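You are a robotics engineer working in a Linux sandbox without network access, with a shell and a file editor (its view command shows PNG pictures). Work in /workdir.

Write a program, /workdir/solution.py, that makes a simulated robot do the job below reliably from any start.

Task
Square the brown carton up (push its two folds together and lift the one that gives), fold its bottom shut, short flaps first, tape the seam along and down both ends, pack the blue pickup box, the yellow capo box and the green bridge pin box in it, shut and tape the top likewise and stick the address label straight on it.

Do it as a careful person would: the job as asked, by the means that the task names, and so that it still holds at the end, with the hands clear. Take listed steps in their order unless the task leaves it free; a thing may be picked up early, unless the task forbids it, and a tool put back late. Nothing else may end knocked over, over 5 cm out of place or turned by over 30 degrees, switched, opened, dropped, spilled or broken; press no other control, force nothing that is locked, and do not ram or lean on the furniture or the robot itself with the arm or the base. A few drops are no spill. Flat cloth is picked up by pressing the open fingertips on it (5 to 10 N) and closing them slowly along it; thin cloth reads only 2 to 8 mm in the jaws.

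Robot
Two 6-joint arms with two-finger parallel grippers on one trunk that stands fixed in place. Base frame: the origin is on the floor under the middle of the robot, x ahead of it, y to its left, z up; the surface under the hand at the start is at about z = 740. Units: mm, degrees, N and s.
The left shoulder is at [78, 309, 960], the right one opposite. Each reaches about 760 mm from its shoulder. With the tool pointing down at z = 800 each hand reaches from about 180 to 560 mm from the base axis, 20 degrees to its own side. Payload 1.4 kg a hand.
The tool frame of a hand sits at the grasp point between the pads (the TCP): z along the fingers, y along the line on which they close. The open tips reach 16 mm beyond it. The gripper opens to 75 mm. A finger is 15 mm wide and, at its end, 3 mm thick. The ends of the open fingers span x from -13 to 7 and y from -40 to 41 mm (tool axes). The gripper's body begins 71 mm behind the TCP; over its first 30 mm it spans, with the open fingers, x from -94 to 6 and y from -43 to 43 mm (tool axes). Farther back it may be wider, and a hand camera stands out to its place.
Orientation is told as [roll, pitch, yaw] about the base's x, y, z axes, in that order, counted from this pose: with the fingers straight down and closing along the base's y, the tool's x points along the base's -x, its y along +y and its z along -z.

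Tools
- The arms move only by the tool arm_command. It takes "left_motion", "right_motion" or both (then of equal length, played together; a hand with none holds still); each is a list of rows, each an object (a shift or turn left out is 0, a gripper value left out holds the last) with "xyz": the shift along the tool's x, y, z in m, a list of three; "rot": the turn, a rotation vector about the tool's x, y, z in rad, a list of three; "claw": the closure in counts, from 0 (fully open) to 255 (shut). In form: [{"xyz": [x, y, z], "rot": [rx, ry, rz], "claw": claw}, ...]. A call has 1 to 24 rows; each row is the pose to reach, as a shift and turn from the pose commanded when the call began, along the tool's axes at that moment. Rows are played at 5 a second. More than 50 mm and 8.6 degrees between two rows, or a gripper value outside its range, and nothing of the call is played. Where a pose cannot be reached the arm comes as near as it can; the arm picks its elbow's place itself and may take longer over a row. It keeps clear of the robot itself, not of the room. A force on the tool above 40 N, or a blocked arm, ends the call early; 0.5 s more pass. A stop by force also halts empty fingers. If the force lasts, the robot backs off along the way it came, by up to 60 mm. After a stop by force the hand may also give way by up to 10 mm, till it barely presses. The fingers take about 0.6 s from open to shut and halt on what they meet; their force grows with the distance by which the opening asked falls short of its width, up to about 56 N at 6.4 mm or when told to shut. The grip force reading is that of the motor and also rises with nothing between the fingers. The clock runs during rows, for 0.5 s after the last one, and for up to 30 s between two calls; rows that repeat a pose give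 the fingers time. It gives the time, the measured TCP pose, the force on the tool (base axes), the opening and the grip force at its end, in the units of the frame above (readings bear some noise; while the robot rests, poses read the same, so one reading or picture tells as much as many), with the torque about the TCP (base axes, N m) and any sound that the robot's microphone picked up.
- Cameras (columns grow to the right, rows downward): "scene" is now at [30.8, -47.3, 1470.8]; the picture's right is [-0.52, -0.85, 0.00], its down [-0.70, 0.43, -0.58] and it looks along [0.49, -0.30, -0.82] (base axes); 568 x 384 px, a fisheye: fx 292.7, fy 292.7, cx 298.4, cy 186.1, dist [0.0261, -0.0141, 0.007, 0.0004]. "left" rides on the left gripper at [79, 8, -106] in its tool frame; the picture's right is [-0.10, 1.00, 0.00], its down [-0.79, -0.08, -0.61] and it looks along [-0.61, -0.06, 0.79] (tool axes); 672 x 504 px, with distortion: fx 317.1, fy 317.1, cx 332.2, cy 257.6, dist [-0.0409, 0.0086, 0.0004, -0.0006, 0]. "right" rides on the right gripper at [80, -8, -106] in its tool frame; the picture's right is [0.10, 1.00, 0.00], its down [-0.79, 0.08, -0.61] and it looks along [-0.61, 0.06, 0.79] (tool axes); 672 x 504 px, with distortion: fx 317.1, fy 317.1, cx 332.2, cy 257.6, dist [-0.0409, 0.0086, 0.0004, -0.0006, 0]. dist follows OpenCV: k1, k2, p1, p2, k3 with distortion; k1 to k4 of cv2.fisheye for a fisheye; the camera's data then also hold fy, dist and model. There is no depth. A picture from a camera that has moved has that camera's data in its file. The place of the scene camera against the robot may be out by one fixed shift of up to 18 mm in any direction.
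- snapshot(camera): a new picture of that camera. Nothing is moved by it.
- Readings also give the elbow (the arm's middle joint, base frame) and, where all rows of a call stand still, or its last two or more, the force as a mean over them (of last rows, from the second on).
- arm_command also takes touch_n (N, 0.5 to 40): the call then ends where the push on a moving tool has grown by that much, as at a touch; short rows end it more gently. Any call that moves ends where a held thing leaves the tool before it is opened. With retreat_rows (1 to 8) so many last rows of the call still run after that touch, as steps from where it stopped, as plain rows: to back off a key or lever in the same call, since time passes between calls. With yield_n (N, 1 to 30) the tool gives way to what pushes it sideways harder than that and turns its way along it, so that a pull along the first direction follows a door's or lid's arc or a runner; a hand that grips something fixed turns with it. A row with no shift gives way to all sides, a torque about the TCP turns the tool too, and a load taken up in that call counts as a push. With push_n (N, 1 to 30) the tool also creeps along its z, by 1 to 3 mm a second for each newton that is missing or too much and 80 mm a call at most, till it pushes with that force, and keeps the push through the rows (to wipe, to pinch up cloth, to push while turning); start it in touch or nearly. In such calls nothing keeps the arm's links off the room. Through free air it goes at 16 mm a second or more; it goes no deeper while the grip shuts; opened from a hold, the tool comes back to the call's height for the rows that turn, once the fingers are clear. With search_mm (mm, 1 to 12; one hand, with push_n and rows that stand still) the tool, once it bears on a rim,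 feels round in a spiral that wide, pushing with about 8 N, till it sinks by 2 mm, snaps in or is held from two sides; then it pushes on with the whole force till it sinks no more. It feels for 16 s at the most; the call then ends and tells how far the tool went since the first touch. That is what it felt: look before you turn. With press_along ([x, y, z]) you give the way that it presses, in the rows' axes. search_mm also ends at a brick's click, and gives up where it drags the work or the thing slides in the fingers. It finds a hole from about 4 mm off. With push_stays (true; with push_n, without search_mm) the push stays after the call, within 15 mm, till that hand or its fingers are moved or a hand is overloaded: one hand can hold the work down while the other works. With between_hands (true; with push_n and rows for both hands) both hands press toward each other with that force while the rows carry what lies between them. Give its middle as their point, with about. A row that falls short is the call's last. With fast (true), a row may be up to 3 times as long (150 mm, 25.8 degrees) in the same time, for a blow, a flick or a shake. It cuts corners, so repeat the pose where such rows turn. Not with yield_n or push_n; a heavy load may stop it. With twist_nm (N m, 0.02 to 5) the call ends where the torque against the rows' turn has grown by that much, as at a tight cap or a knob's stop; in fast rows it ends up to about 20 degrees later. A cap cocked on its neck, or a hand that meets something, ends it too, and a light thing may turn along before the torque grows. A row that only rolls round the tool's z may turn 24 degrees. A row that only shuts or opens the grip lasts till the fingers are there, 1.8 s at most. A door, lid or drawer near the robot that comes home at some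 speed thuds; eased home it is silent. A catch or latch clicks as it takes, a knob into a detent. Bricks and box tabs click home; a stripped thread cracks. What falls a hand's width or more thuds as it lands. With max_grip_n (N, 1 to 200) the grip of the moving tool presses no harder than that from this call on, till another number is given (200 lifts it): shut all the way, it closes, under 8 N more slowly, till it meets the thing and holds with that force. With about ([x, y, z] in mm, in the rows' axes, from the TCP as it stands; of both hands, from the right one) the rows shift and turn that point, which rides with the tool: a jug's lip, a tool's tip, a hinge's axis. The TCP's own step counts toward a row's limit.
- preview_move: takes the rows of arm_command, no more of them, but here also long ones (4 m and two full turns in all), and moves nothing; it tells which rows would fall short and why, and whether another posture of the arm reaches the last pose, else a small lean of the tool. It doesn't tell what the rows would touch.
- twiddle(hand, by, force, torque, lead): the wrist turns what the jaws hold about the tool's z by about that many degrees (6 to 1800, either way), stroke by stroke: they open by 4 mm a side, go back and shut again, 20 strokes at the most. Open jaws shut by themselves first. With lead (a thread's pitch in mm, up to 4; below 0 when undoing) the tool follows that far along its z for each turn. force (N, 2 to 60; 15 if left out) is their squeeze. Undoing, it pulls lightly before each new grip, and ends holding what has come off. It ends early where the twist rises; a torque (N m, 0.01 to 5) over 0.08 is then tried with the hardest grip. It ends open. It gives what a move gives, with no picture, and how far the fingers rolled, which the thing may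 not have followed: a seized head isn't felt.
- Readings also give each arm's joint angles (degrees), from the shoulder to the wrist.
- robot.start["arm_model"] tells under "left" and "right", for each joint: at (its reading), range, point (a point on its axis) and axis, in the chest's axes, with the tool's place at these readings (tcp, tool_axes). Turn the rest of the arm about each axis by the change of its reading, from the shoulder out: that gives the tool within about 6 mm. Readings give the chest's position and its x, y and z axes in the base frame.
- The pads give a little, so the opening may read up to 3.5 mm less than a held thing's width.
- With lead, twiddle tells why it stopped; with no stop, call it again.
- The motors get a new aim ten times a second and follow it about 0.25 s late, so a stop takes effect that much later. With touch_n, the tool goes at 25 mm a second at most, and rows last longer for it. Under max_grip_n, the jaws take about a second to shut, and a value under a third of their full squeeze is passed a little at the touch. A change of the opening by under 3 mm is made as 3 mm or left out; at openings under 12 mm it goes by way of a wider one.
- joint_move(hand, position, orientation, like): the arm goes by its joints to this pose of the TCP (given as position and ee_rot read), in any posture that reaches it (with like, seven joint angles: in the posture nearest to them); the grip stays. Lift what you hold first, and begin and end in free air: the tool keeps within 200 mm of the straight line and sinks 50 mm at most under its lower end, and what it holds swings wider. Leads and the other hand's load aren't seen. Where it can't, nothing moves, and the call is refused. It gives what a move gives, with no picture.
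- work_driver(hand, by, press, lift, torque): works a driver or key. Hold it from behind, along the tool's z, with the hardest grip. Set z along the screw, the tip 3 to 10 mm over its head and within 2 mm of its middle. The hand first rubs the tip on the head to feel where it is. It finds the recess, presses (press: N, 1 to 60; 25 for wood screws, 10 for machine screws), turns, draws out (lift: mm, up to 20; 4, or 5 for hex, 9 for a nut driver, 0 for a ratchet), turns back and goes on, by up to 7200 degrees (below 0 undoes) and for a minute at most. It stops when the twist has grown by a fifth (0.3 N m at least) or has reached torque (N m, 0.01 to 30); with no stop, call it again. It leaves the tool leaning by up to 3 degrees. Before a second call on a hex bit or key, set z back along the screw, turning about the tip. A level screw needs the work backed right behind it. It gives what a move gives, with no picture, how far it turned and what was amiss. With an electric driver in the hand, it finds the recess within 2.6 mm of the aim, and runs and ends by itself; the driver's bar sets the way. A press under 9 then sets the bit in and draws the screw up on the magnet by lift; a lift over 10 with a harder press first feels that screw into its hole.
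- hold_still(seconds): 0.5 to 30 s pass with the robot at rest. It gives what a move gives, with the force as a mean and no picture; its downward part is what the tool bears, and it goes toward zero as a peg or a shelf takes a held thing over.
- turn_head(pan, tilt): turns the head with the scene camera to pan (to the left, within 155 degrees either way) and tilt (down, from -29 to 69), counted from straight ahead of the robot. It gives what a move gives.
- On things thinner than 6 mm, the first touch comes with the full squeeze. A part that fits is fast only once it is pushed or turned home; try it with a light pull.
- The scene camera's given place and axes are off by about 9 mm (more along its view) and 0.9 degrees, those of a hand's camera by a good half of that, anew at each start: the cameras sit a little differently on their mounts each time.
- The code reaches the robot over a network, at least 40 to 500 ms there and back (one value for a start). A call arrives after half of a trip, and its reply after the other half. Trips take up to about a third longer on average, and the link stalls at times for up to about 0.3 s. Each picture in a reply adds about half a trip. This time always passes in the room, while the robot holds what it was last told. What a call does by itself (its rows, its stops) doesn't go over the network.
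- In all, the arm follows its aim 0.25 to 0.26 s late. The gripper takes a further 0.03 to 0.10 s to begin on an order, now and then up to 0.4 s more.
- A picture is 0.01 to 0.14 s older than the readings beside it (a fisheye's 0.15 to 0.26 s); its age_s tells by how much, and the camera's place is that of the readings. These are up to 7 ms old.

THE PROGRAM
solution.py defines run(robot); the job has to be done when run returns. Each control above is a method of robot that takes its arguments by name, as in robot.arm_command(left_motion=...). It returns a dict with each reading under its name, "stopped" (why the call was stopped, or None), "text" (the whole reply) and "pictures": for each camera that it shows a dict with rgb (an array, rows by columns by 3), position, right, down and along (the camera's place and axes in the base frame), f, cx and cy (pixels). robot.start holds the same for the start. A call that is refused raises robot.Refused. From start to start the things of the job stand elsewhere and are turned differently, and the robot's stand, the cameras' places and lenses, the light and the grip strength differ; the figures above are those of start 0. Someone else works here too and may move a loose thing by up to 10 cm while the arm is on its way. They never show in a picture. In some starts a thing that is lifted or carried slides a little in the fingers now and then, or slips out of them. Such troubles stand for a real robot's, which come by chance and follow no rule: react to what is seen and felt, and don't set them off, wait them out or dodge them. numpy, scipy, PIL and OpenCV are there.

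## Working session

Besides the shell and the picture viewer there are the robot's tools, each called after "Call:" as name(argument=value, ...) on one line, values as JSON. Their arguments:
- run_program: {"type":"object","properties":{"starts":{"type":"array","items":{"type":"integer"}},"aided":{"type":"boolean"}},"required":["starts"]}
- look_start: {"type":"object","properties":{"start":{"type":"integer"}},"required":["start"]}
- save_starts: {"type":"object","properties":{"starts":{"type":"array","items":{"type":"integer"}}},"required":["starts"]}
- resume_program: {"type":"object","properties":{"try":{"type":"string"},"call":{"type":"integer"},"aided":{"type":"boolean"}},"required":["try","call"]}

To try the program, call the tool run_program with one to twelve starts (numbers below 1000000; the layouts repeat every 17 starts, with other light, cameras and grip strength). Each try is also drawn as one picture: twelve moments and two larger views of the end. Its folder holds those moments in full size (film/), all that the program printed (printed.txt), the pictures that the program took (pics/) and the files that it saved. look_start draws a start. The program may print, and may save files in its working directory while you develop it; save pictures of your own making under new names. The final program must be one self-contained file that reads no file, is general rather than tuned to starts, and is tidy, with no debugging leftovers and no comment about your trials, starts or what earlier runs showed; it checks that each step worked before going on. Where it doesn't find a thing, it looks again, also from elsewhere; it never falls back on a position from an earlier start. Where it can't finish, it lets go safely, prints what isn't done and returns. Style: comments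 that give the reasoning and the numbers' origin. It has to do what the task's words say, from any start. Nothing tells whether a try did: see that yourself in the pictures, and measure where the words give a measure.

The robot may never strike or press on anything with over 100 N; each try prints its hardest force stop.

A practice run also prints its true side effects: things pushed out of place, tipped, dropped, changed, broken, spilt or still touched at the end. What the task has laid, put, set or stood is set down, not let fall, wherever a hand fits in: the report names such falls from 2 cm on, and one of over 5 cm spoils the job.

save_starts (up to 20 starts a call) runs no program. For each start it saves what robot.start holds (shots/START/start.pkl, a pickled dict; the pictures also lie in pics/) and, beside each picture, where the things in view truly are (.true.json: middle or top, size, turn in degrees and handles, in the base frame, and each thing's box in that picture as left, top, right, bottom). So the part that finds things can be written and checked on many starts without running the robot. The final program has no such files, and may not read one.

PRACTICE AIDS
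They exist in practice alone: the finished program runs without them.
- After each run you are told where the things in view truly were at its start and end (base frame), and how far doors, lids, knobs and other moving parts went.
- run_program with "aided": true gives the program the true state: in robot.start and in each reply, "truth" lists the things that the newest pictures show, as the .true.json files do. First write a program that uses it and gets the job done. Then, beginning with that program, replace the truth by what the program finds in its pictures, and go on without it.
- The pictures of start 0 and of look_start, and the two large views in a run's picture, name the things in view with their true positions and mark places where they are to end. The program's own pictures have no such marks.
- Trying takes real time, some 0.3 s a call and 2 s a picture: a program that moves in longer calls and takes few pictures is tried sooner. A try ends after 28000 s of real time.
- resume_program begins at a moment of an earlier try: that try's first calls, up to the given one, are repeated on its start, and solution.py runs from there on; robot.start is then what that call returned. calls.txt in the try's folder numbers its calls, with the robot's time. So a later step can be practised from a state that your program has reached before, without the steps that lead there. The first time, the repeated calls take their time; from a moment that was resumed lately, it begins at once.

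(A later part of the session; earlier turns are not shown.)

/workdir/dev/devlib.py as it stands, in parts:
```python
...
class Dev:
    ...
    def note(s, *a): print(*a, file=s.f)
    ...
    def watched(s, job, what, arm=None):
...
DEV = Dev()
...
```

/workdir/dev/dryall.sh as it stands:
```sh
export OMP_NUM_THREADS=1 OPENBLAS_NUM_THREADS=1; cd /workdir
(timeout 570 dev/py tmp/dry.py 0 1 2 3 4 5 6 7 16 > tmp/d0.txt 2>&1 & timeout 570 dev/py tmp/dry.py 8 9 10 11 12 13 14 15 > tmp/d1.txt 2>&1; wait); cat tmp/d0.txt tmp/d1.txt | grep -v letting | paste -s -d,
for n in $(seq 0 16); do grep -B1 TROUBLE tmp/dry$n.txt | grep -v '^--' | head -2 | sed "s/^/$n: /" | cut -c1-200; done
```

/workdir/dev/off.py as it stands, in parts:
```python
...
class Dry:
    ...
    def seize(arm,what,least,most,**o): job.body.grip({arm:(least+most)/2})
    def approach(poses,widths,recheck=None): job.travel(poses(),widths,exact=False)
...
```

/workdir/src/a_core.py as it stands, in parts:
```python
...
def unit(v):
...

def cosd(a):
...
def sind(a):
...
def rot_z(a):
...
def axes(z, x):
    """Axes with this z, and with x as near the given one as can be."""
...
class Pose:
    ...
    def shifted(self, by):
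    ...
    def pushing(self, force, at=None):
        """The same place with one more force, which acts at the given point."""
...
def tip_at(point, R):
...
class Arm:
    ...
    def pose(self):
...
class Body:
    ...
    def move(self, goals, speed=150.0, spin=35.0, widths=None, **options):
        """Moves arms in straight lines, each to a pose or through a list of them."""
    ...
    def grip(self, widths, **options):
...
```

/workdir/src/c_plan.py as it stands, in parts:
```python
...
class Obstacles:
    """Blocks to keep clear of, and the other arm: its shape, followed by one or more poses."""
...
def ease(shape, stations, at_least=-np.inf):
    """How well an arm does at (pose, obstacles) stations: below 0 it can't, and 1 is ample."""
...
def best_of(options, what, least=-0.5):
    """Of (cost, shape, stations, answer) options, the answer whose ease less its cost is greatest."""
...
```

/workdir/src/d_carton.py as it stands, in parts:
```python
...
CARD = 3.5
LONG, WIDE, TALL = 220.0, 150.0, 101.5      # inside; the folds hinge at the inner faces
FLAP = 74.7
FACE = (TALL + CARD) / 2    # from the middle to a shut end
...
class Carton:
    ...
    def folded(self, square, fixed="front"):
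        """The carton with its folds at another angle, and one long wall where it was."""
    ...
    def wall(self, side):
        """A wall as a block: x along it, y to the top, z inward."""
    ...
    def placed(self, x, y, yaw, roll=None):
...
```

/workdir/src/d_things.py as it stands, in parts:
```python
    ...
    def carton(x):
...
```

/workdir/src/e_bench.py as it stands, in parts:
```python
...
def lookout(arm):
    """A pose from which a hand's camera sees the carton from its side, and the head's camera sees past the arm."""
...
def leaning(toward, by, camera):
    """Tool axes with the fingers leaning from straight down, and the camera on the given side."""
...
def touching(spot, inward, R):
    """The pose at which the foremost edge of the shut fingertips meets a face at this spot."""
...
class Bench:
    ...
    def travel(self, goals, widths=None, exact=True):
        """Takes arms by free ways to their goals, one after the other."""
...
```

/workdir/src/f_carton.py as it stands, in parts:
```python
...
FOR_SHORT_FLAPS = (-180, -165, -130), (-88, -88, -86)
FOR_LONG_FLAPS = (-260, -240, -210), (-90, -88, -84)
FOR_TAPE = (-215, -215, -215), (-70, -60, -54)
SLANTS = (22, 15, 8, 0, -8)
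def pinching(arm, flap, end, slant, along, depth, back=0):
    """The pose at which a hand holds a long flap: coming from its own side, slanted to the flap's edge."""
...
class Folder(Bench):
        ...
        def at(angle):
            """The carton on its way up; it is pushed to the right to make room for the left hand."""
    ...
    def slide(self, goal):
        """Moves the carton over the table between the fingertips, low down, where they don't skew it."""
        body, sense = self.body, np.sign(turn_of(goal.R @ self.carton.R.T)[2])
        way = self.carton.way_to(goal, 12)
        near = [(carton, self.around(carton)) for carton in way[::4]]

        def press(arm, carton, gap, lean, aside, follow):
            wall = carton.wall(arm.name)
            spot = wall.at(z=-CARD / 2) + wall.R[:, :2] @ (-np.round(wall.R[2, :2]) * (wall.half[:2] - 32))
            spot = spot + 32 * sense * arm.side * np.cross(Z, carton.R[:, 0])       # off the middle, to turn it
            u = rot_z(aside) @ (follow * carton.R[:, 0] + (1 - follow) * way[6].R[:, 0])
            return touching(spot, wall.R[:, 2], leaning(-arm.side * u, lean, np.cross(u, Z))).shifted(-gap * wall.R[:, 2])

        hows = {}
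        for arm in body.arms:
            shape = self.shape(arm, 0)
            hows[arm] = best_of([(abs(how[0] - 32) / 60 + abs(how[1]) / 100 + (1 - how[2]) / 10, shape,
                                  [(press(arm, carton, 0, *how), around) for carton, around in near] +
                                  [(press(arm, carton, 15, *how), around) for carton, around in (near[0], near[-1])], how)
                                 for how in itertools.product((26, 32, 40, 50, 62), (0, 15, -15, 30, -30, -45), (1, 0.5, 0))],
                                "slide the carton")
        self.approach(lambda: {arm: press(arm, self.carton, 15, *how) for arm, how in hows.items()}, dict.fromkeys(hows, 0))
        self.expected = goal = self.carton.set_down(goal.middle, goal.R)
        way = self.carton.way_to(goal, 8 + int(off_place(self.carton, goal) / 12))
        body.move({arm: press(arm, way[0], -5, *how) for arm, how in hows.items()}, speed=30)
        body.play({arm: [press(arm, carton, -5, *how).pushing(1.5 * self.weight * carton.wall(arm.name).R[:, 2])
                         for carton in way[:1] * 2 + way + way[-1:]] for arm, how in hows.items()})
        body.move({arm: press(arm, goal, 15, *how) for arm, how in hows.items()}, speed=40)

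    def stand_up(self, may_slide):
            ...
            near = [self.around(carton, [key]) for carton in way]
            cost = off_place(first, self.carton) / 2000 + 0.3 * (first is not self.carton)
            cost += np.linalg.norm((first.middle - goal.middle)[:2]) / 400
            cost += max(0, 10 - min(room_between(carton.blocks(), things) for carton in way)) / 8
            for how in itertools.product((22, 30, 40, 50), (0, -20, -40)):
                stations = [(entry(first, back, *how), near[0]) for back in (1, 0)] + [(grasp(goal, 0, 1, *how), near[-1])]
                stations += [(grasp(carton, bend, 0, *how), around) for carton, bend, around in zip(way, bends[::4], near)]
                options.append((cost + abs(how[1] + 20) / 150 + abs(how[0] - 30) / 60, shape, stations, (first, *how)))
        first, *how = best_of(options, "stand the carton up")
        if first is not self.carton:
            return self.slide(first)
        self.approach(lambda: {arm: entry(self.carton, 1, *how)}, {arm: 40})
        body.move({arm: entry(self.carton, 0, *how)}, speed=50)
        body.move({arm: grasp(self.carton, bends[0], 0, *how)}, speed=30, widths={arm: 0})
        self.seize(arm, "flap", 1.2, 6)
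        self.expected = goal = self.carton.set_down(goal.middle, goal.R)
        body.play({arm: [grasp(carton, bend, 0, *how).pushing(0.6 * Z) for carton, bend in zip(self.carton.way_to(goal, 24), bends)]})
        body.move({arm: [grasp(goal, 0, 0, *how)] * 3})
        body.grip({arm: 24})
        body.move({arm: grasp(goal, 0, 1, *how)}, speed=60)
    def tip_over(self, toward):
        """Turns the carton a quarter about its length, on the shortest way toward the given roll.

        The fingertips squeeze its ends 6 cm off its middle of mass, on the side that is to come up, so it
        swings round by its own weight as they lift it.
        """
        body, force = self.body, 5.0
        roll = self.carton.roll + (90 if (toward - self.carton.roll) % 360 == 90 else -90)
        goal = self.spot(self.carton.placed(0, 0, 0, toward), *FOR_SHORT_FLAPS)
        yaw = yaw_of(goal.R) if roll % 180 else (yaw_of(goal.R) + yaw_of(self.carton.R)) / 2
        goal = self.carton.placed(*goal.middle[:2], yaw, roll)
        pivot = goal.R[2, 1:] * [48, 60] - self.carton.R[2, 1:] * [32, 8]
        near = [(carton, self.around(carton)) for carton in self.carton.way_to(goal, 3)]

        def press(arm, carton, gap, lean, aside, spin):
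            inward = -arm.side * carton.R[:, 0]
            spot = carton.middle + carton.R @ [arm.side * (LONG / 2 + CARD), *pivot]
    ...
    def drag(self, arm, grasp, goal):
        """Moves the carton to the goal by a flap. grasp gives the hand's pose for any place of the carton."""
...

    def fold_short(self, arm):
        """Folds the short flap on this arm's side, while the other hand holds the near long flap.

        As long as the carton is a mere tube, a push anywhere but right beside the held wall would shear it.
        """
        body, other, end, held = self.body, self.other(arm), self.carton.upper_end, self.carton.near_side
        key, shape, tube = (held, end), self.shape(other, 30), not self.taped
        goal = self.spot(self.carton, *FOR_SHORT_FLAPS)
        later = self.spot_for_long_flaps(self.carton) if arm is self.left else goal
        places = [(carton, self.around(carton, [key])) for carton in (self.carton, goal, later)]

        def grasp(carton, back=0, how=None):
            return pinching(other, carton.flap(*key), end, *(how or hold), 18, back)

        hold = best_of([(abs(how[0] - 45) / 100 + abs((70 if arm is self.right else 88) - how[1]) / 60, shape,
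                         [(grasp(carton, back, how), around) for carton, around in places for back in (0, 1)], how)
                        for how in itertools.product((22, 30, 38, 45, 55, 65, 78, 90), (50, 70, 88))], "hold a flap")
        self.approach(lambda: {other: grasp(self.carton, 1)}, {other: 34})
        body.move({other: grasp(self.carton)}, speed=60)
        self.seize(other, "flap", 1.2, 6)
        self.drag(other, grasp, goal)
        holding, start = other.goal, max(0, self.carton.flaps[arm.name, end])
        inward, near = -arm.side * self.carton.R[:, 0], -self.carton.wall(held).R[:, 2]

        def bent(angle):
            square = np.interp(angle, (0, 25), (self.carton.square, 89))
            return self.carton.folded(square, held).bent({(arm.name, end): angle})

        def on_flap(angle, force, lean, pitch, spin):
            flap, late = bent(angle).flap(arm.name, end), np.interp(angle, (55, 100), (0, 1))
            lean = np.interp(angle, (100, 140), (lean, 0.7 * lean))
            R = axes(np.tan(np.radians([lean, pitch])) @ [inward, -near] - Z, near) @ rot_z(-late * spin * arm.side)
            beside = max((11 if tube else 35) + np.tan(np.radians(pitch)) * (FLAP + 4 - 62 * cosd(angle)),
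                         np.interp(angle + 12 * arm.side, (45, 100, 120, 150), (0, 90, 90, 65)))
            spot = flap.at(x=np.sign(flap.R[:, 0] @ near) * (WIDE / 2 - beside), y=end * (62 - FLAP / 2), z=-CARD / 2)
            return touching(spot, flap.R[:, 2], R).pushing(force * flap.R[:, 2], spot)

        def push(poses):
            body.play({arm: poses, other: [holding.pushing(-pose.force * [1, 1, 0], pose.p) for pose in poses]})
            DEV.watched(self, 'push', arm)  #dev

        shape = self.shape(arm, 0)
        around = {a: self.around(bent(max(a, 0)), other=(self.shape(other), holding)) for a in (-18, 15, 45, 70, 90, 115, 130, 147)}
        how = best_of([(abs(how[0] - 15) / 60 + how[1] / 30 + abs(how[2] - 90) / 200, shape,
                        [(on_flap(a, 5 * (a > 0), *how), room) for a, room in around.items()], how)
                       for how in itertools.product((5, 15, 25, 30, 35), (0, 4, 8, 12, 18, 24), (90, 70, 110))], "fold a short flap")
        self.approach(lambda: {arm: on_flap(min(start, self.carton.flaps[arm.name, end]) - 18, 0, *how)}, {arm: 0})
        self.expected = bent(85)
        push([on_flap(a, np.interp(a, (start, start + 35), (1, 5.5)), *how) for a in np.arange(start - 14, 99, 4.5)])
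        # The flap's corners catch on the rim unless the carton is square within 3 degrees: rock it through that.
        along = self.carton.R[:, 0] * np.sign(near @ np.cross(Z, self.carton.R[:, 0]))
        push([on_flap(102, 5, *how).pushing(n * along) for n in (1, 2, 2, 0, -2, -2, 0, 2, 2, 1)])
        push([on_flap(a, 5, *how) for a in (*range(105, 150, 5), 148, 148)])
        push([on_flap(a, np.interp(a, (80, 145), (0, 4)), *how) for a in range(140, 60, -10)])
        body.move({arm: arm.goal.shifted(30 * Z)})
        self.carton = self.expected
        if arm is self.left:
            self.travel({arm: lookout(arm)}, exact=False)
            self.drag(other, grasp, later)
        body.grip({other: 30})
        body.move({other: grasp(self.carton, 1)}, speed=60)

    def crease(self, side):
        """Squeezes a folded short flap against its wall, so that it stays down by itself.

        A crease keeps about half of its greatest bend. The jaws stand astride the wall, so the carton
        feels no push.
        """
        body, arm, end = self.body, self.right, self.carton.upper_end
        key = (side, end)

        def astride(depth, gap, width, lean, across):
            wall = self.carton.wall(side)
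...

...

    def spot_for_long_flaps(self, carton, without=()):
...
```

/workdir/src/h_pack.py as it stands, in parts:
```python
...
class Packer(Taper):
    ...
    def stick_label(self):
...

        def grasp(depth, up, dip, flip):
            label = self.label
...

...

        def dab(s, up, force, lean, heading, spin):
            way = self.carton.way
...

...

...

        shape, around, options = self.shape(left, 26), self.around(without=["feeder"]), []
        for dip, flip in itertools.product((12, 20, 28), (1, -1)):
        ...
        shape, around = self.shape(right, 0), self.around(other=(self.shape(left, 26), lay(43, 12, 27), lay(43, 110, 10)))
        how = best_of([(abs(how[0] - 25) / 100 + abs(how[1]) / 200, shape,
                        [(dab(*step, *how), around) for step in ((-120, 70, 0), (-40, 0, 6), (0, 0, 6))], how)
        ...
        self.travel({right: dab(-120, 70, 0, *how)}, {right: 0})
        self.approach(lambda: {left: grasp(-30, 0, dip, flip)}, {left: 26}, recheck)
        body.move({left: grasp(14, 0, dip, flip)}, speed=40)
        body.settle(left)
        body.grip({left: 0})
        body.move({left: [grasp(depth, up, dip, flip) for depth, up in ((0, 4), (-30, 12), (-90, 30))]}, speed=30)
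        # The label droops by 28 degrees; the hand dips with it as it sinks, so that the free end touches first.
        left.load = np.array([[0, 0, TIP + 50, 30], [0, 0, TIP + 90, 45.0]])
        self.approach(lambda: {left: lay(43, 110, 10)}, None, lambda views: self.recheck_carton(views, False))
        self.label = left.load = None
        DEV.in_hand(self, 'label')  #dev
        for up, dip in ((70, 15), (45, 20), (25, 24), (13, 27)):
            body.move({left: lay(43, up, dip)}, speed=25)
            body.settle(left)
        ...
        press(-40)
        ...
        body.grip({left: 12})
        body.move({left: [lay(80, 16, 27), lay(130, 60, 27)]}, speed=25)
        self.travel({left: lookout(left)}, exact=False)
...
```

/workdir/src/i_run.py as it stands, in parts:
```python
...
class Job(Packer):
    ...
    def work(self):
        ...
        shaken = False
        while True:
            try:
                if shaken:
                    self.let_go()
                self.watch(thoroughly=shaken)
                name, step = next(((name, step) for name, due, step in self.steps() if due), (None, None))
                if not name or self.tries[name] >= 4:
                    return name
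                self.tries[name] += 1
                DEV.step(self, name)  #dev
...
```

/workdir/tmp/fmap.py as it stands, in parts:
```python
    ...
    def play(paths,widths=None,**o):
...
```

View /workdir/tmp/m.png

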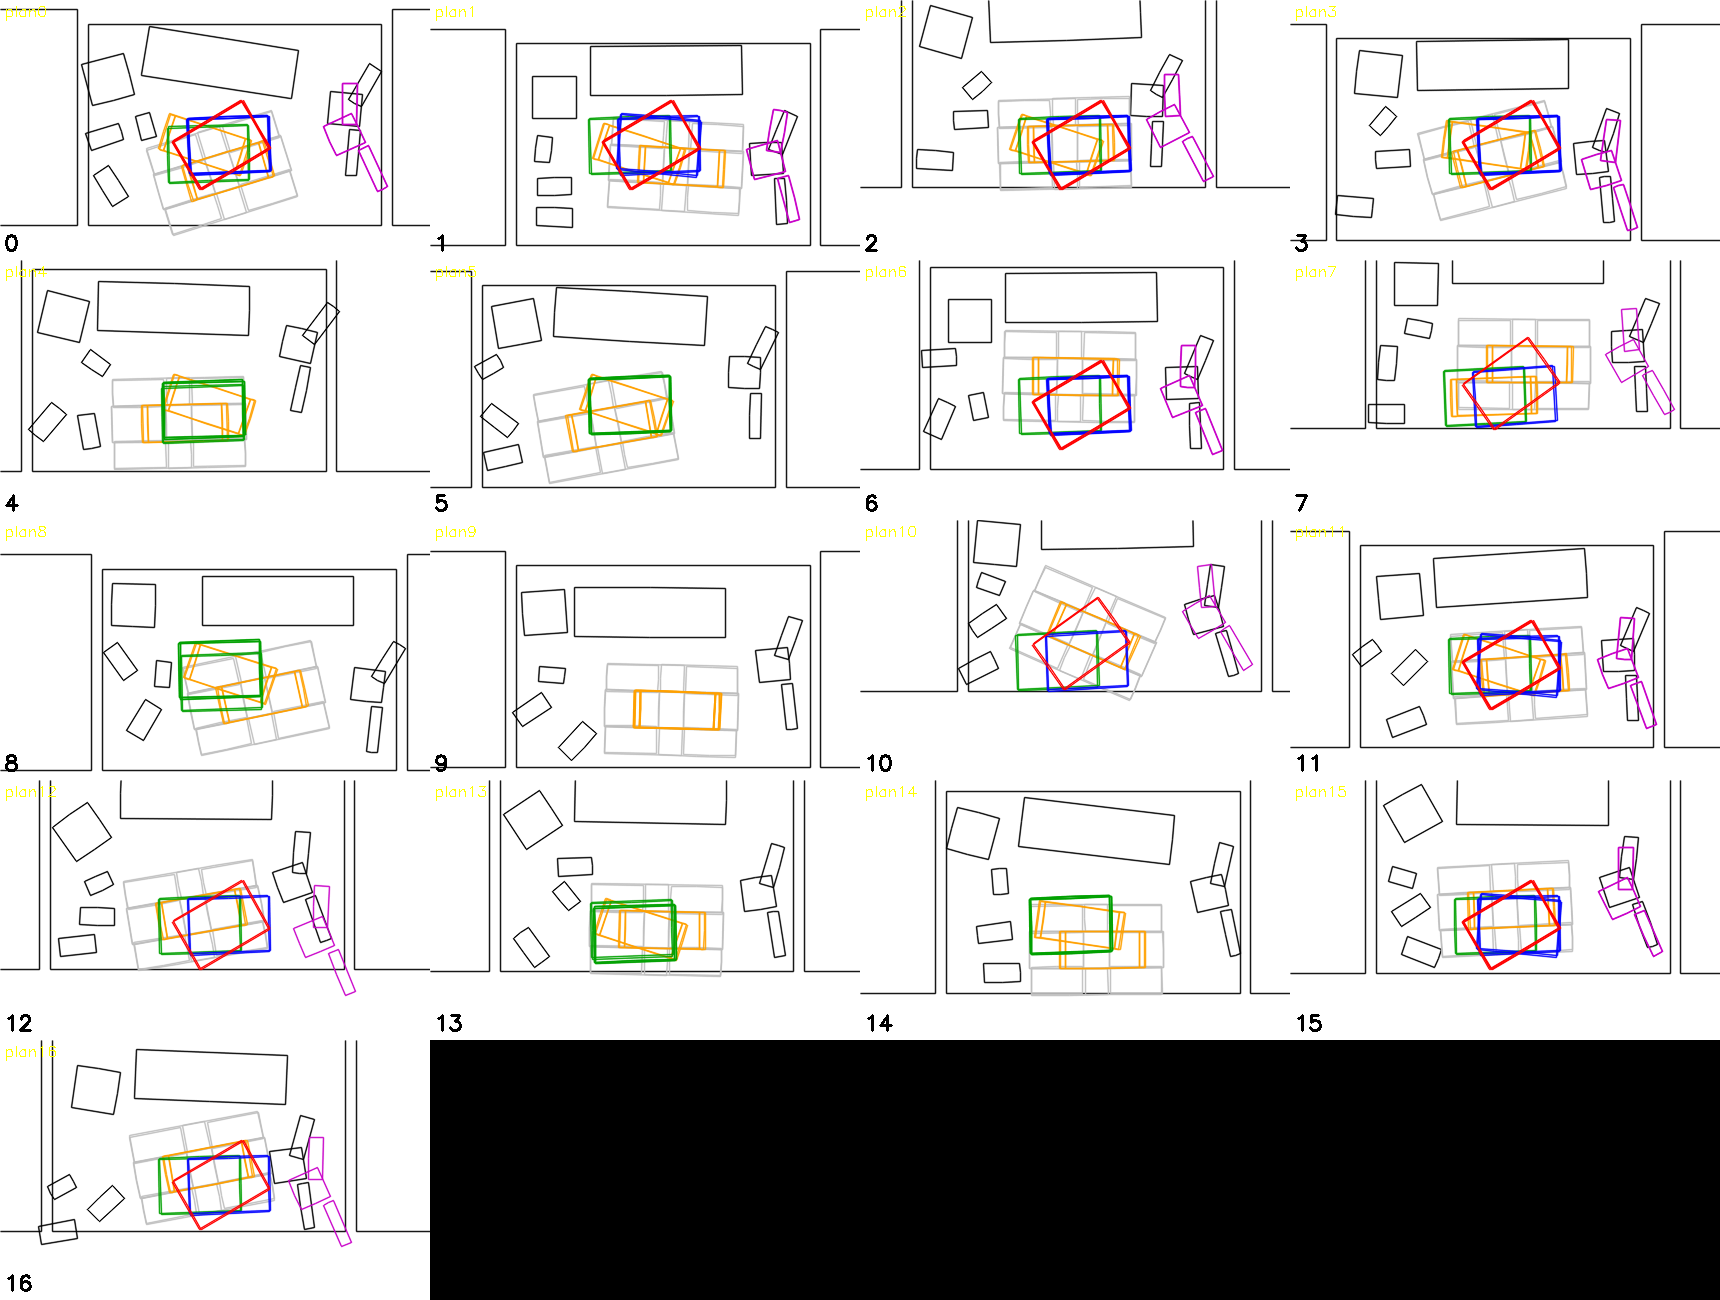

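```bash
cd /workdir; python3 - <<'E'
p='/workdir/src/f_carton.py'; s=open(p).read()
a=s.index("    def fold_short"); b=s.index("    def crease")
s=s[:a]+'''    def fold_short(self, arm):
        """Folds the short flap on this arm's side, while the other hand holds the near long flap.

        As long as the carton is a mere tube, a push anywhere but right beside the held wall would shear it.
        """
        body, other, end, held = self.body, self.other(arm), self.carton.upper_end, self.carton.near_side
        key, shape, holder = (held, end), self.shape(arm, 0), self.shape(other, 30)
        goal = self.spot(self.carton, *FOR_SHORT_FLAPS)
        later = self.spot_for_long_flaps(self.carton) if arm is self.left else goal

        def grasp(carton, hold, back=0):
            return pinching(other, carton.flap(*key), end, *hold, 18, back)

        def bent(carton, angle):
            return carton.folded(np.interp(angle, (0, 25), (carton.square, 89)), held).bent({(arm.name, end): angle})

        def on_flap(carton, angle, force, lean, pitch, spin):
            inward, near = -arm.side * carton.R[:, 0], -carton.wall(held).R[:, 2]
            flap, late = bent(carton, angle).flap(arm.name, end), np.interp(angle, (55, 100), (0, 1))
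            lean = np.interp(angle, (100, 135), (lean, min(0.7 * lean, 25)))
            R = axes(np.tan(np.radians([lean, pitch])) @ [inward, -near] - Z, near) @ rot_z(-late * spin * arm.side)
            beside = max((35 if self.taped else 11) + np.tan(np.radians(pitch)) * (FLAP + 4 - 62 * cosd(angle)),
                         np.interp(angle + 12 * arm.side, (45, 100, 120, 150), (0, 90, 90, 65)))
            spot = flap.at(x=np.sign(flap.R[:, 0] @ near) * (WIDE / 2 - beside), y=end * (62 - FLAP / 2), z=-CARD / 2)
            return touching(spot, flap.R[:, 2], R).pushing(force * flap.R[:, 2], spot)

        def pushes(carton, holds):
            """The options for the pushing hand, with each of these (cost, hold) of the other one."""
            angles = (-18, 15, 45, 70, 90, 115, 130, 147)
            ways = {how: [on_flap(carton, a, 5 * (a > 0), *how) for a in angles]
                    for how in itertools.product((5, 15, 25, 35, 44), (0, 4, 8, 12, 18, 24), (90, 70, 110))}
            for cost, hold in holds:
                near = [self.around(bent(carton, max(a, 0)), other=(self.shape(other, 3), grasp(carton, hold))) for a in angles]
                for how, way in ways.items():
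                    yield cost + abs(how[0] - 15) / 80 + how[1] / 30 + abs(how[2] - 90) / 200, shape, list(zip(way, near)), (hold, how)

        def push(poses):
            body.play({arm: poses, other: [holding.pushing(-pose.force * [1, 1, 0], pose.p) for pose in poses]})
            DEV.watched(self, 'push', arm)  #dev

        places, holds = [(carton, self.around(carton, [key])) for carton in (self.carton, goal, later)], []
        for hold in itertools.product((22, 30, 38, 45, 55, 65, 72, 80, 90), (50, 70, 88, 97)):
            found = ease(holder, [(grasp(carton, hold, back), around) for carton, around in places for back in (0, 1)], 0)
            if found > 0:
                holds.append((0.6 * (1 - found) + abs(hold[0] - 45) / 100 + abs((70 if arm is self.right else 88) - hold[1]) / 60, hold))
        hold, _ = best_of(pushes(goal, sorted(holds)[:5]), "fold a short flap")
        self.approach(lambda: {other: grasp(self.carton, hold, 1)}, {other: 34})
        body.move({other: grasp(self.carton, hold)}, speed=60)
        self.seize(other, "flap", 1.2, 6)
        self.drag(other, lambda carton: grasp(carton, hold), goal)
        holding, start = other.goal, self.carton.flaps[arm.name, end]
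        _, how = best_of(pushes(self.carton, [(0, hold)]), "fold a short flap", -1)
        self.approach(lambda: {arm: on_flap(self.carton, start - 18, 0, *how)}, {arm: 0})
        carton, self.expected = self.carton, bent(self.carton, 85)
        push([on_flap(carton, a, np.interp(a - start, (0, 35), (1, 5.5)), *how) for a in np.arange(start - 14, 86, 4.5)])
        # The flap's corners catch on the rim unless the carton is square within 3 degrees. So the finger
        # lets up, which frees it of its friction, and rocks the carton through square as it comes down again.
        squaring = np.sign(carton.wall(held).R[:, 2] @ carton.R[:, 2]) * (arm.side * carton.R[:, 2] * -0.7 - 0.7 * carton.R[:, 0] * np.sign(carton.wall(held).R[:, 2] @ carton.R[:, 2]))
        for bias in (0, 2, -2, 3):
            push([on_flap(carton, a, np.interp(a, (60, 85), (0.5, 4)), *how) for a in (80, 70, 62, 62, 70, 80, 88)])
            push([on_flap(carton, a, 4, *how).pushing((bias + n) * squaring)
                  for a, n in zip(range(91, 120, 3), (1, 2, 2, 0, -2, -2, 0, 2, 1, 0))])
            DEV.note('      depth', round(arm.pose.p[2] - on_flap(carton, 90, 0, *how).p[2]))  #dev
            if arm.pose.p[2] < on_flap(carton, 106, 0, *how).p[2]:
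                push([on_flap(carton, a, 5, *how) for a in (*range(120, 150, 5), 148, 148)])
                break
        push([on_flap(carton, a, np.interp(a, (80, 145), (0, 4)), *how) for a in (135, 120, 110, 100, 90, 80, 70)[bias != 0:]])
        body.move({arm: arm.goal.shifted(30 * Z)})
        self.carton = self.expected
        if arm is self.left:
            self.travel({arm: lookout(arm)}, exact=False)
            self.drag(other, lambda carton: grasp(carton, hold), later)
        body.grip({other: 30})
        body.move({other: grasp(self.carton, hold, 1)}, speed=60)

'''+s[b:]
# direction that raises carton.square, for a force on the folded flap
s=s.replace('''        squaring = np.sign(carton.wall(held).R[:, 2] @ carton.R[:, 2]) * (arm.side * carton.R[:, 2] * -0.7 - 0.7 * carton.R[:, 0] * np.sign(carton.wall(held).R[:, 2] @ carton.R[:, 2]))
''','''        squaring = -unit(arm.side * carton.R[:, 2] + (1 if held == "front" else -1) * carton.R[:, 0])
''')
s=s.replace('''        first, *how = best_of(options, "stand the carton up")
        if first is not self.carton:
            return self.slide(first)
''','''        while True:
            first, *how = best_of(options, "stand the carton up")
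            if first is self.carton:
                break
            try:
                return self.slide(first)
            except Unreachable:
                options = [option for option in options if option[-1][0] is not first]
''')
s=s.replace("def press(arm, carton, gap, lean, aside, follow):","def press(arm, carton, gap, lean, aside, follow, spin):")
s=s.replace("leaning(-arm.side * u, lean, np.cross(u, Z))).shifted","leaning(-arm.side * u, lean, np.cross(u, Z)) @ rot_z(spin)).shifted")
s=s.replace("+ (1 - how[2]) / 10, shape,","+ (1 - how[2]) / 10 + abs(how[3]) / 200, shape,")
s=s.replace("(0, 15, -15, 30, -30, -45), (1, 0.5, 0))],","(0, 15, -15, 30, -30, -45), (1, 0.5, 0), (0, 45, -45))],")
s=s.replace("FOR_TAPE = (-215","FOR_PACKING = (-225, -225, -215), (-82, -82, -82)\nFOR_TAPE = (-215")
s=s.replace("goal = self.spot(self.carton.placed(0, 0, 0, toward), *FOR_SHORT_FLAPS)","goal = self.spot(self.carton.placed(0, 0, 0, toward), *(FOR_PACKING if self.taped else FOR_SHORT_FLAPS))")
open(p,'w').write(s)

p='/workdir/src/h_pack.py'; s=open(p).read()
a=s.index("        def grasp(depth, up, dip, flip):"); b=s.index("        def dab(")
s=s[:a]+'''        def pinch(spot, along, heading, dip, flip):
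            """The left hand's pose on a label that runs along this way from the spot."""
            across = unit(np.cross(along, Z))
            R = np.column_stack([across, along, np.cross(across, along)]) @ rot_z(heading)
            return tip_at(spot, axes(cosd(dip) * R[:, 1] - sind(dip) * R[:, 2], flip * R[:, 0]))

        def grasp(depth, up, *how):
            return pinch(self.label.at(y=depth - self.label.half[1], z=up), self.label.R[:, 1], *how)

        def lay(s, up, tilt, *how):
            way = self.carton.way
            return pinch(self.carton.middle + s * way + (FACE + up) * Z, -cosd(tilt) * way - sind(tilt) * Z, *how)

'''+s[b:]
a=s.index("        shape, around, options = self.shape(left, 26)"); b=s.index("        how = best_of([(abs(how[0] - 25)")
s=s[:a]+'''        shape, around, options = self.shape(left, 26), self.around(), []
        for hold in itertools.product((0, 12, -12, 24, -24, 36, -36), (12, 20, 28), (1, -1)):
            options.append((abs(hold[0]) / 60 + hold[1] / 50, shape, [(grasp(*step, *hold), around) for step in ((14, 0), (-30, 0), (-75, 30))] +
                            [(lay(43, up, tilt, *hold), Obstacles([])) for up, tilt in ((10, 15), (110, -2))], hold))
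        hold = best_of(options, "take the label")
        shape, around = self.shape(right, 0), self.around(other=(self.shape(left, 26), lay(43, 12, 15, *hold), lay(43, 110, -2, *hold)))
'''+s[b:]
s=s.replace("grasp(-30, 0, dip, flip)","grasp(-30, 0, *hold)").replace("grasp(14, 0, dip, flip)","grasp(14, 0, *hold)")
s=s.replace("[grasp(depth, up, dip, flip) for depth, up in ((0, 4), (-30, 12), (-90, 30))]","[grasp(depth, up, *hold) for depth, up in ((0, 4), (-30, 12), (-75, 30))]")
s=s.replace("lay(43, 110, 10)}","lay(43, 110, -2, *hold)}")
s=s.replace('''        for up, dip in ((70, 15), (45, 20), (25, 24), (13, 27)):
            body.move({left: lay(43, up, dip)}, speed=25)''','''        for up, tilt in ((70, 3), (45, 8), (25, 12), (13, 15)):
            body.move({left: lay(43, up, tilt, *hold)}, speed=25)''')
s=s.replace("[lay(80, 16, 27), lay(130, 60, 27)]","[lay(80, 16, 15, *hold), lay(130, 60, 15, *hold)]")
open(p,'w').write(s)
E
bash dev/dryall.sh
```

```text
0 None 28 3651,1 None 27 3525,2 None 33 3655,3 None 36 3740,4 None 88 3791,5 None 47 3724,6 None 27 3615,7 None 31 3745,16 None 35 3648,8 stuck 14 921,9 None 45 3795,10 None 26 3489,11 None 46 3566,12 None 37 3627,13 None 58 3778,14 None 35 3668,15 None 35 3540
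8: dry unreachable [(3, 8, array([ 413.3, -142.7,  889.6]), array([204., 148., 205., 118., 208., 151.]))]
8: 0 TROUBLE the left arm cannot reach
```

```bash
cd /workdir && wc -l src/*.py dev/*.py
```

```text
   369 src/a_core.py
   290 src/b_view.py
   177 src/c_plan.py
   165 src/c_sight.py
    99 src/d_carton.py
    47 src/d_gun.py
   181 src/d_things.py
   208 src/e_bench.py
   391 src/f_carton.py
   228 src/g_tape.py
   209 src/h_pack.py
   108 src/i_run.py
     8 dev/b.py
    11 dev/crop.py
   164 dev/devlib.py
    20 dev/dry.py
    21 dev/kin.py
   196 dev/lib0.py
   199 dev/lib1.py
     7 dev/mk.py
    13 dev/mont.py
    54 dev/off.py
  3165 total
```

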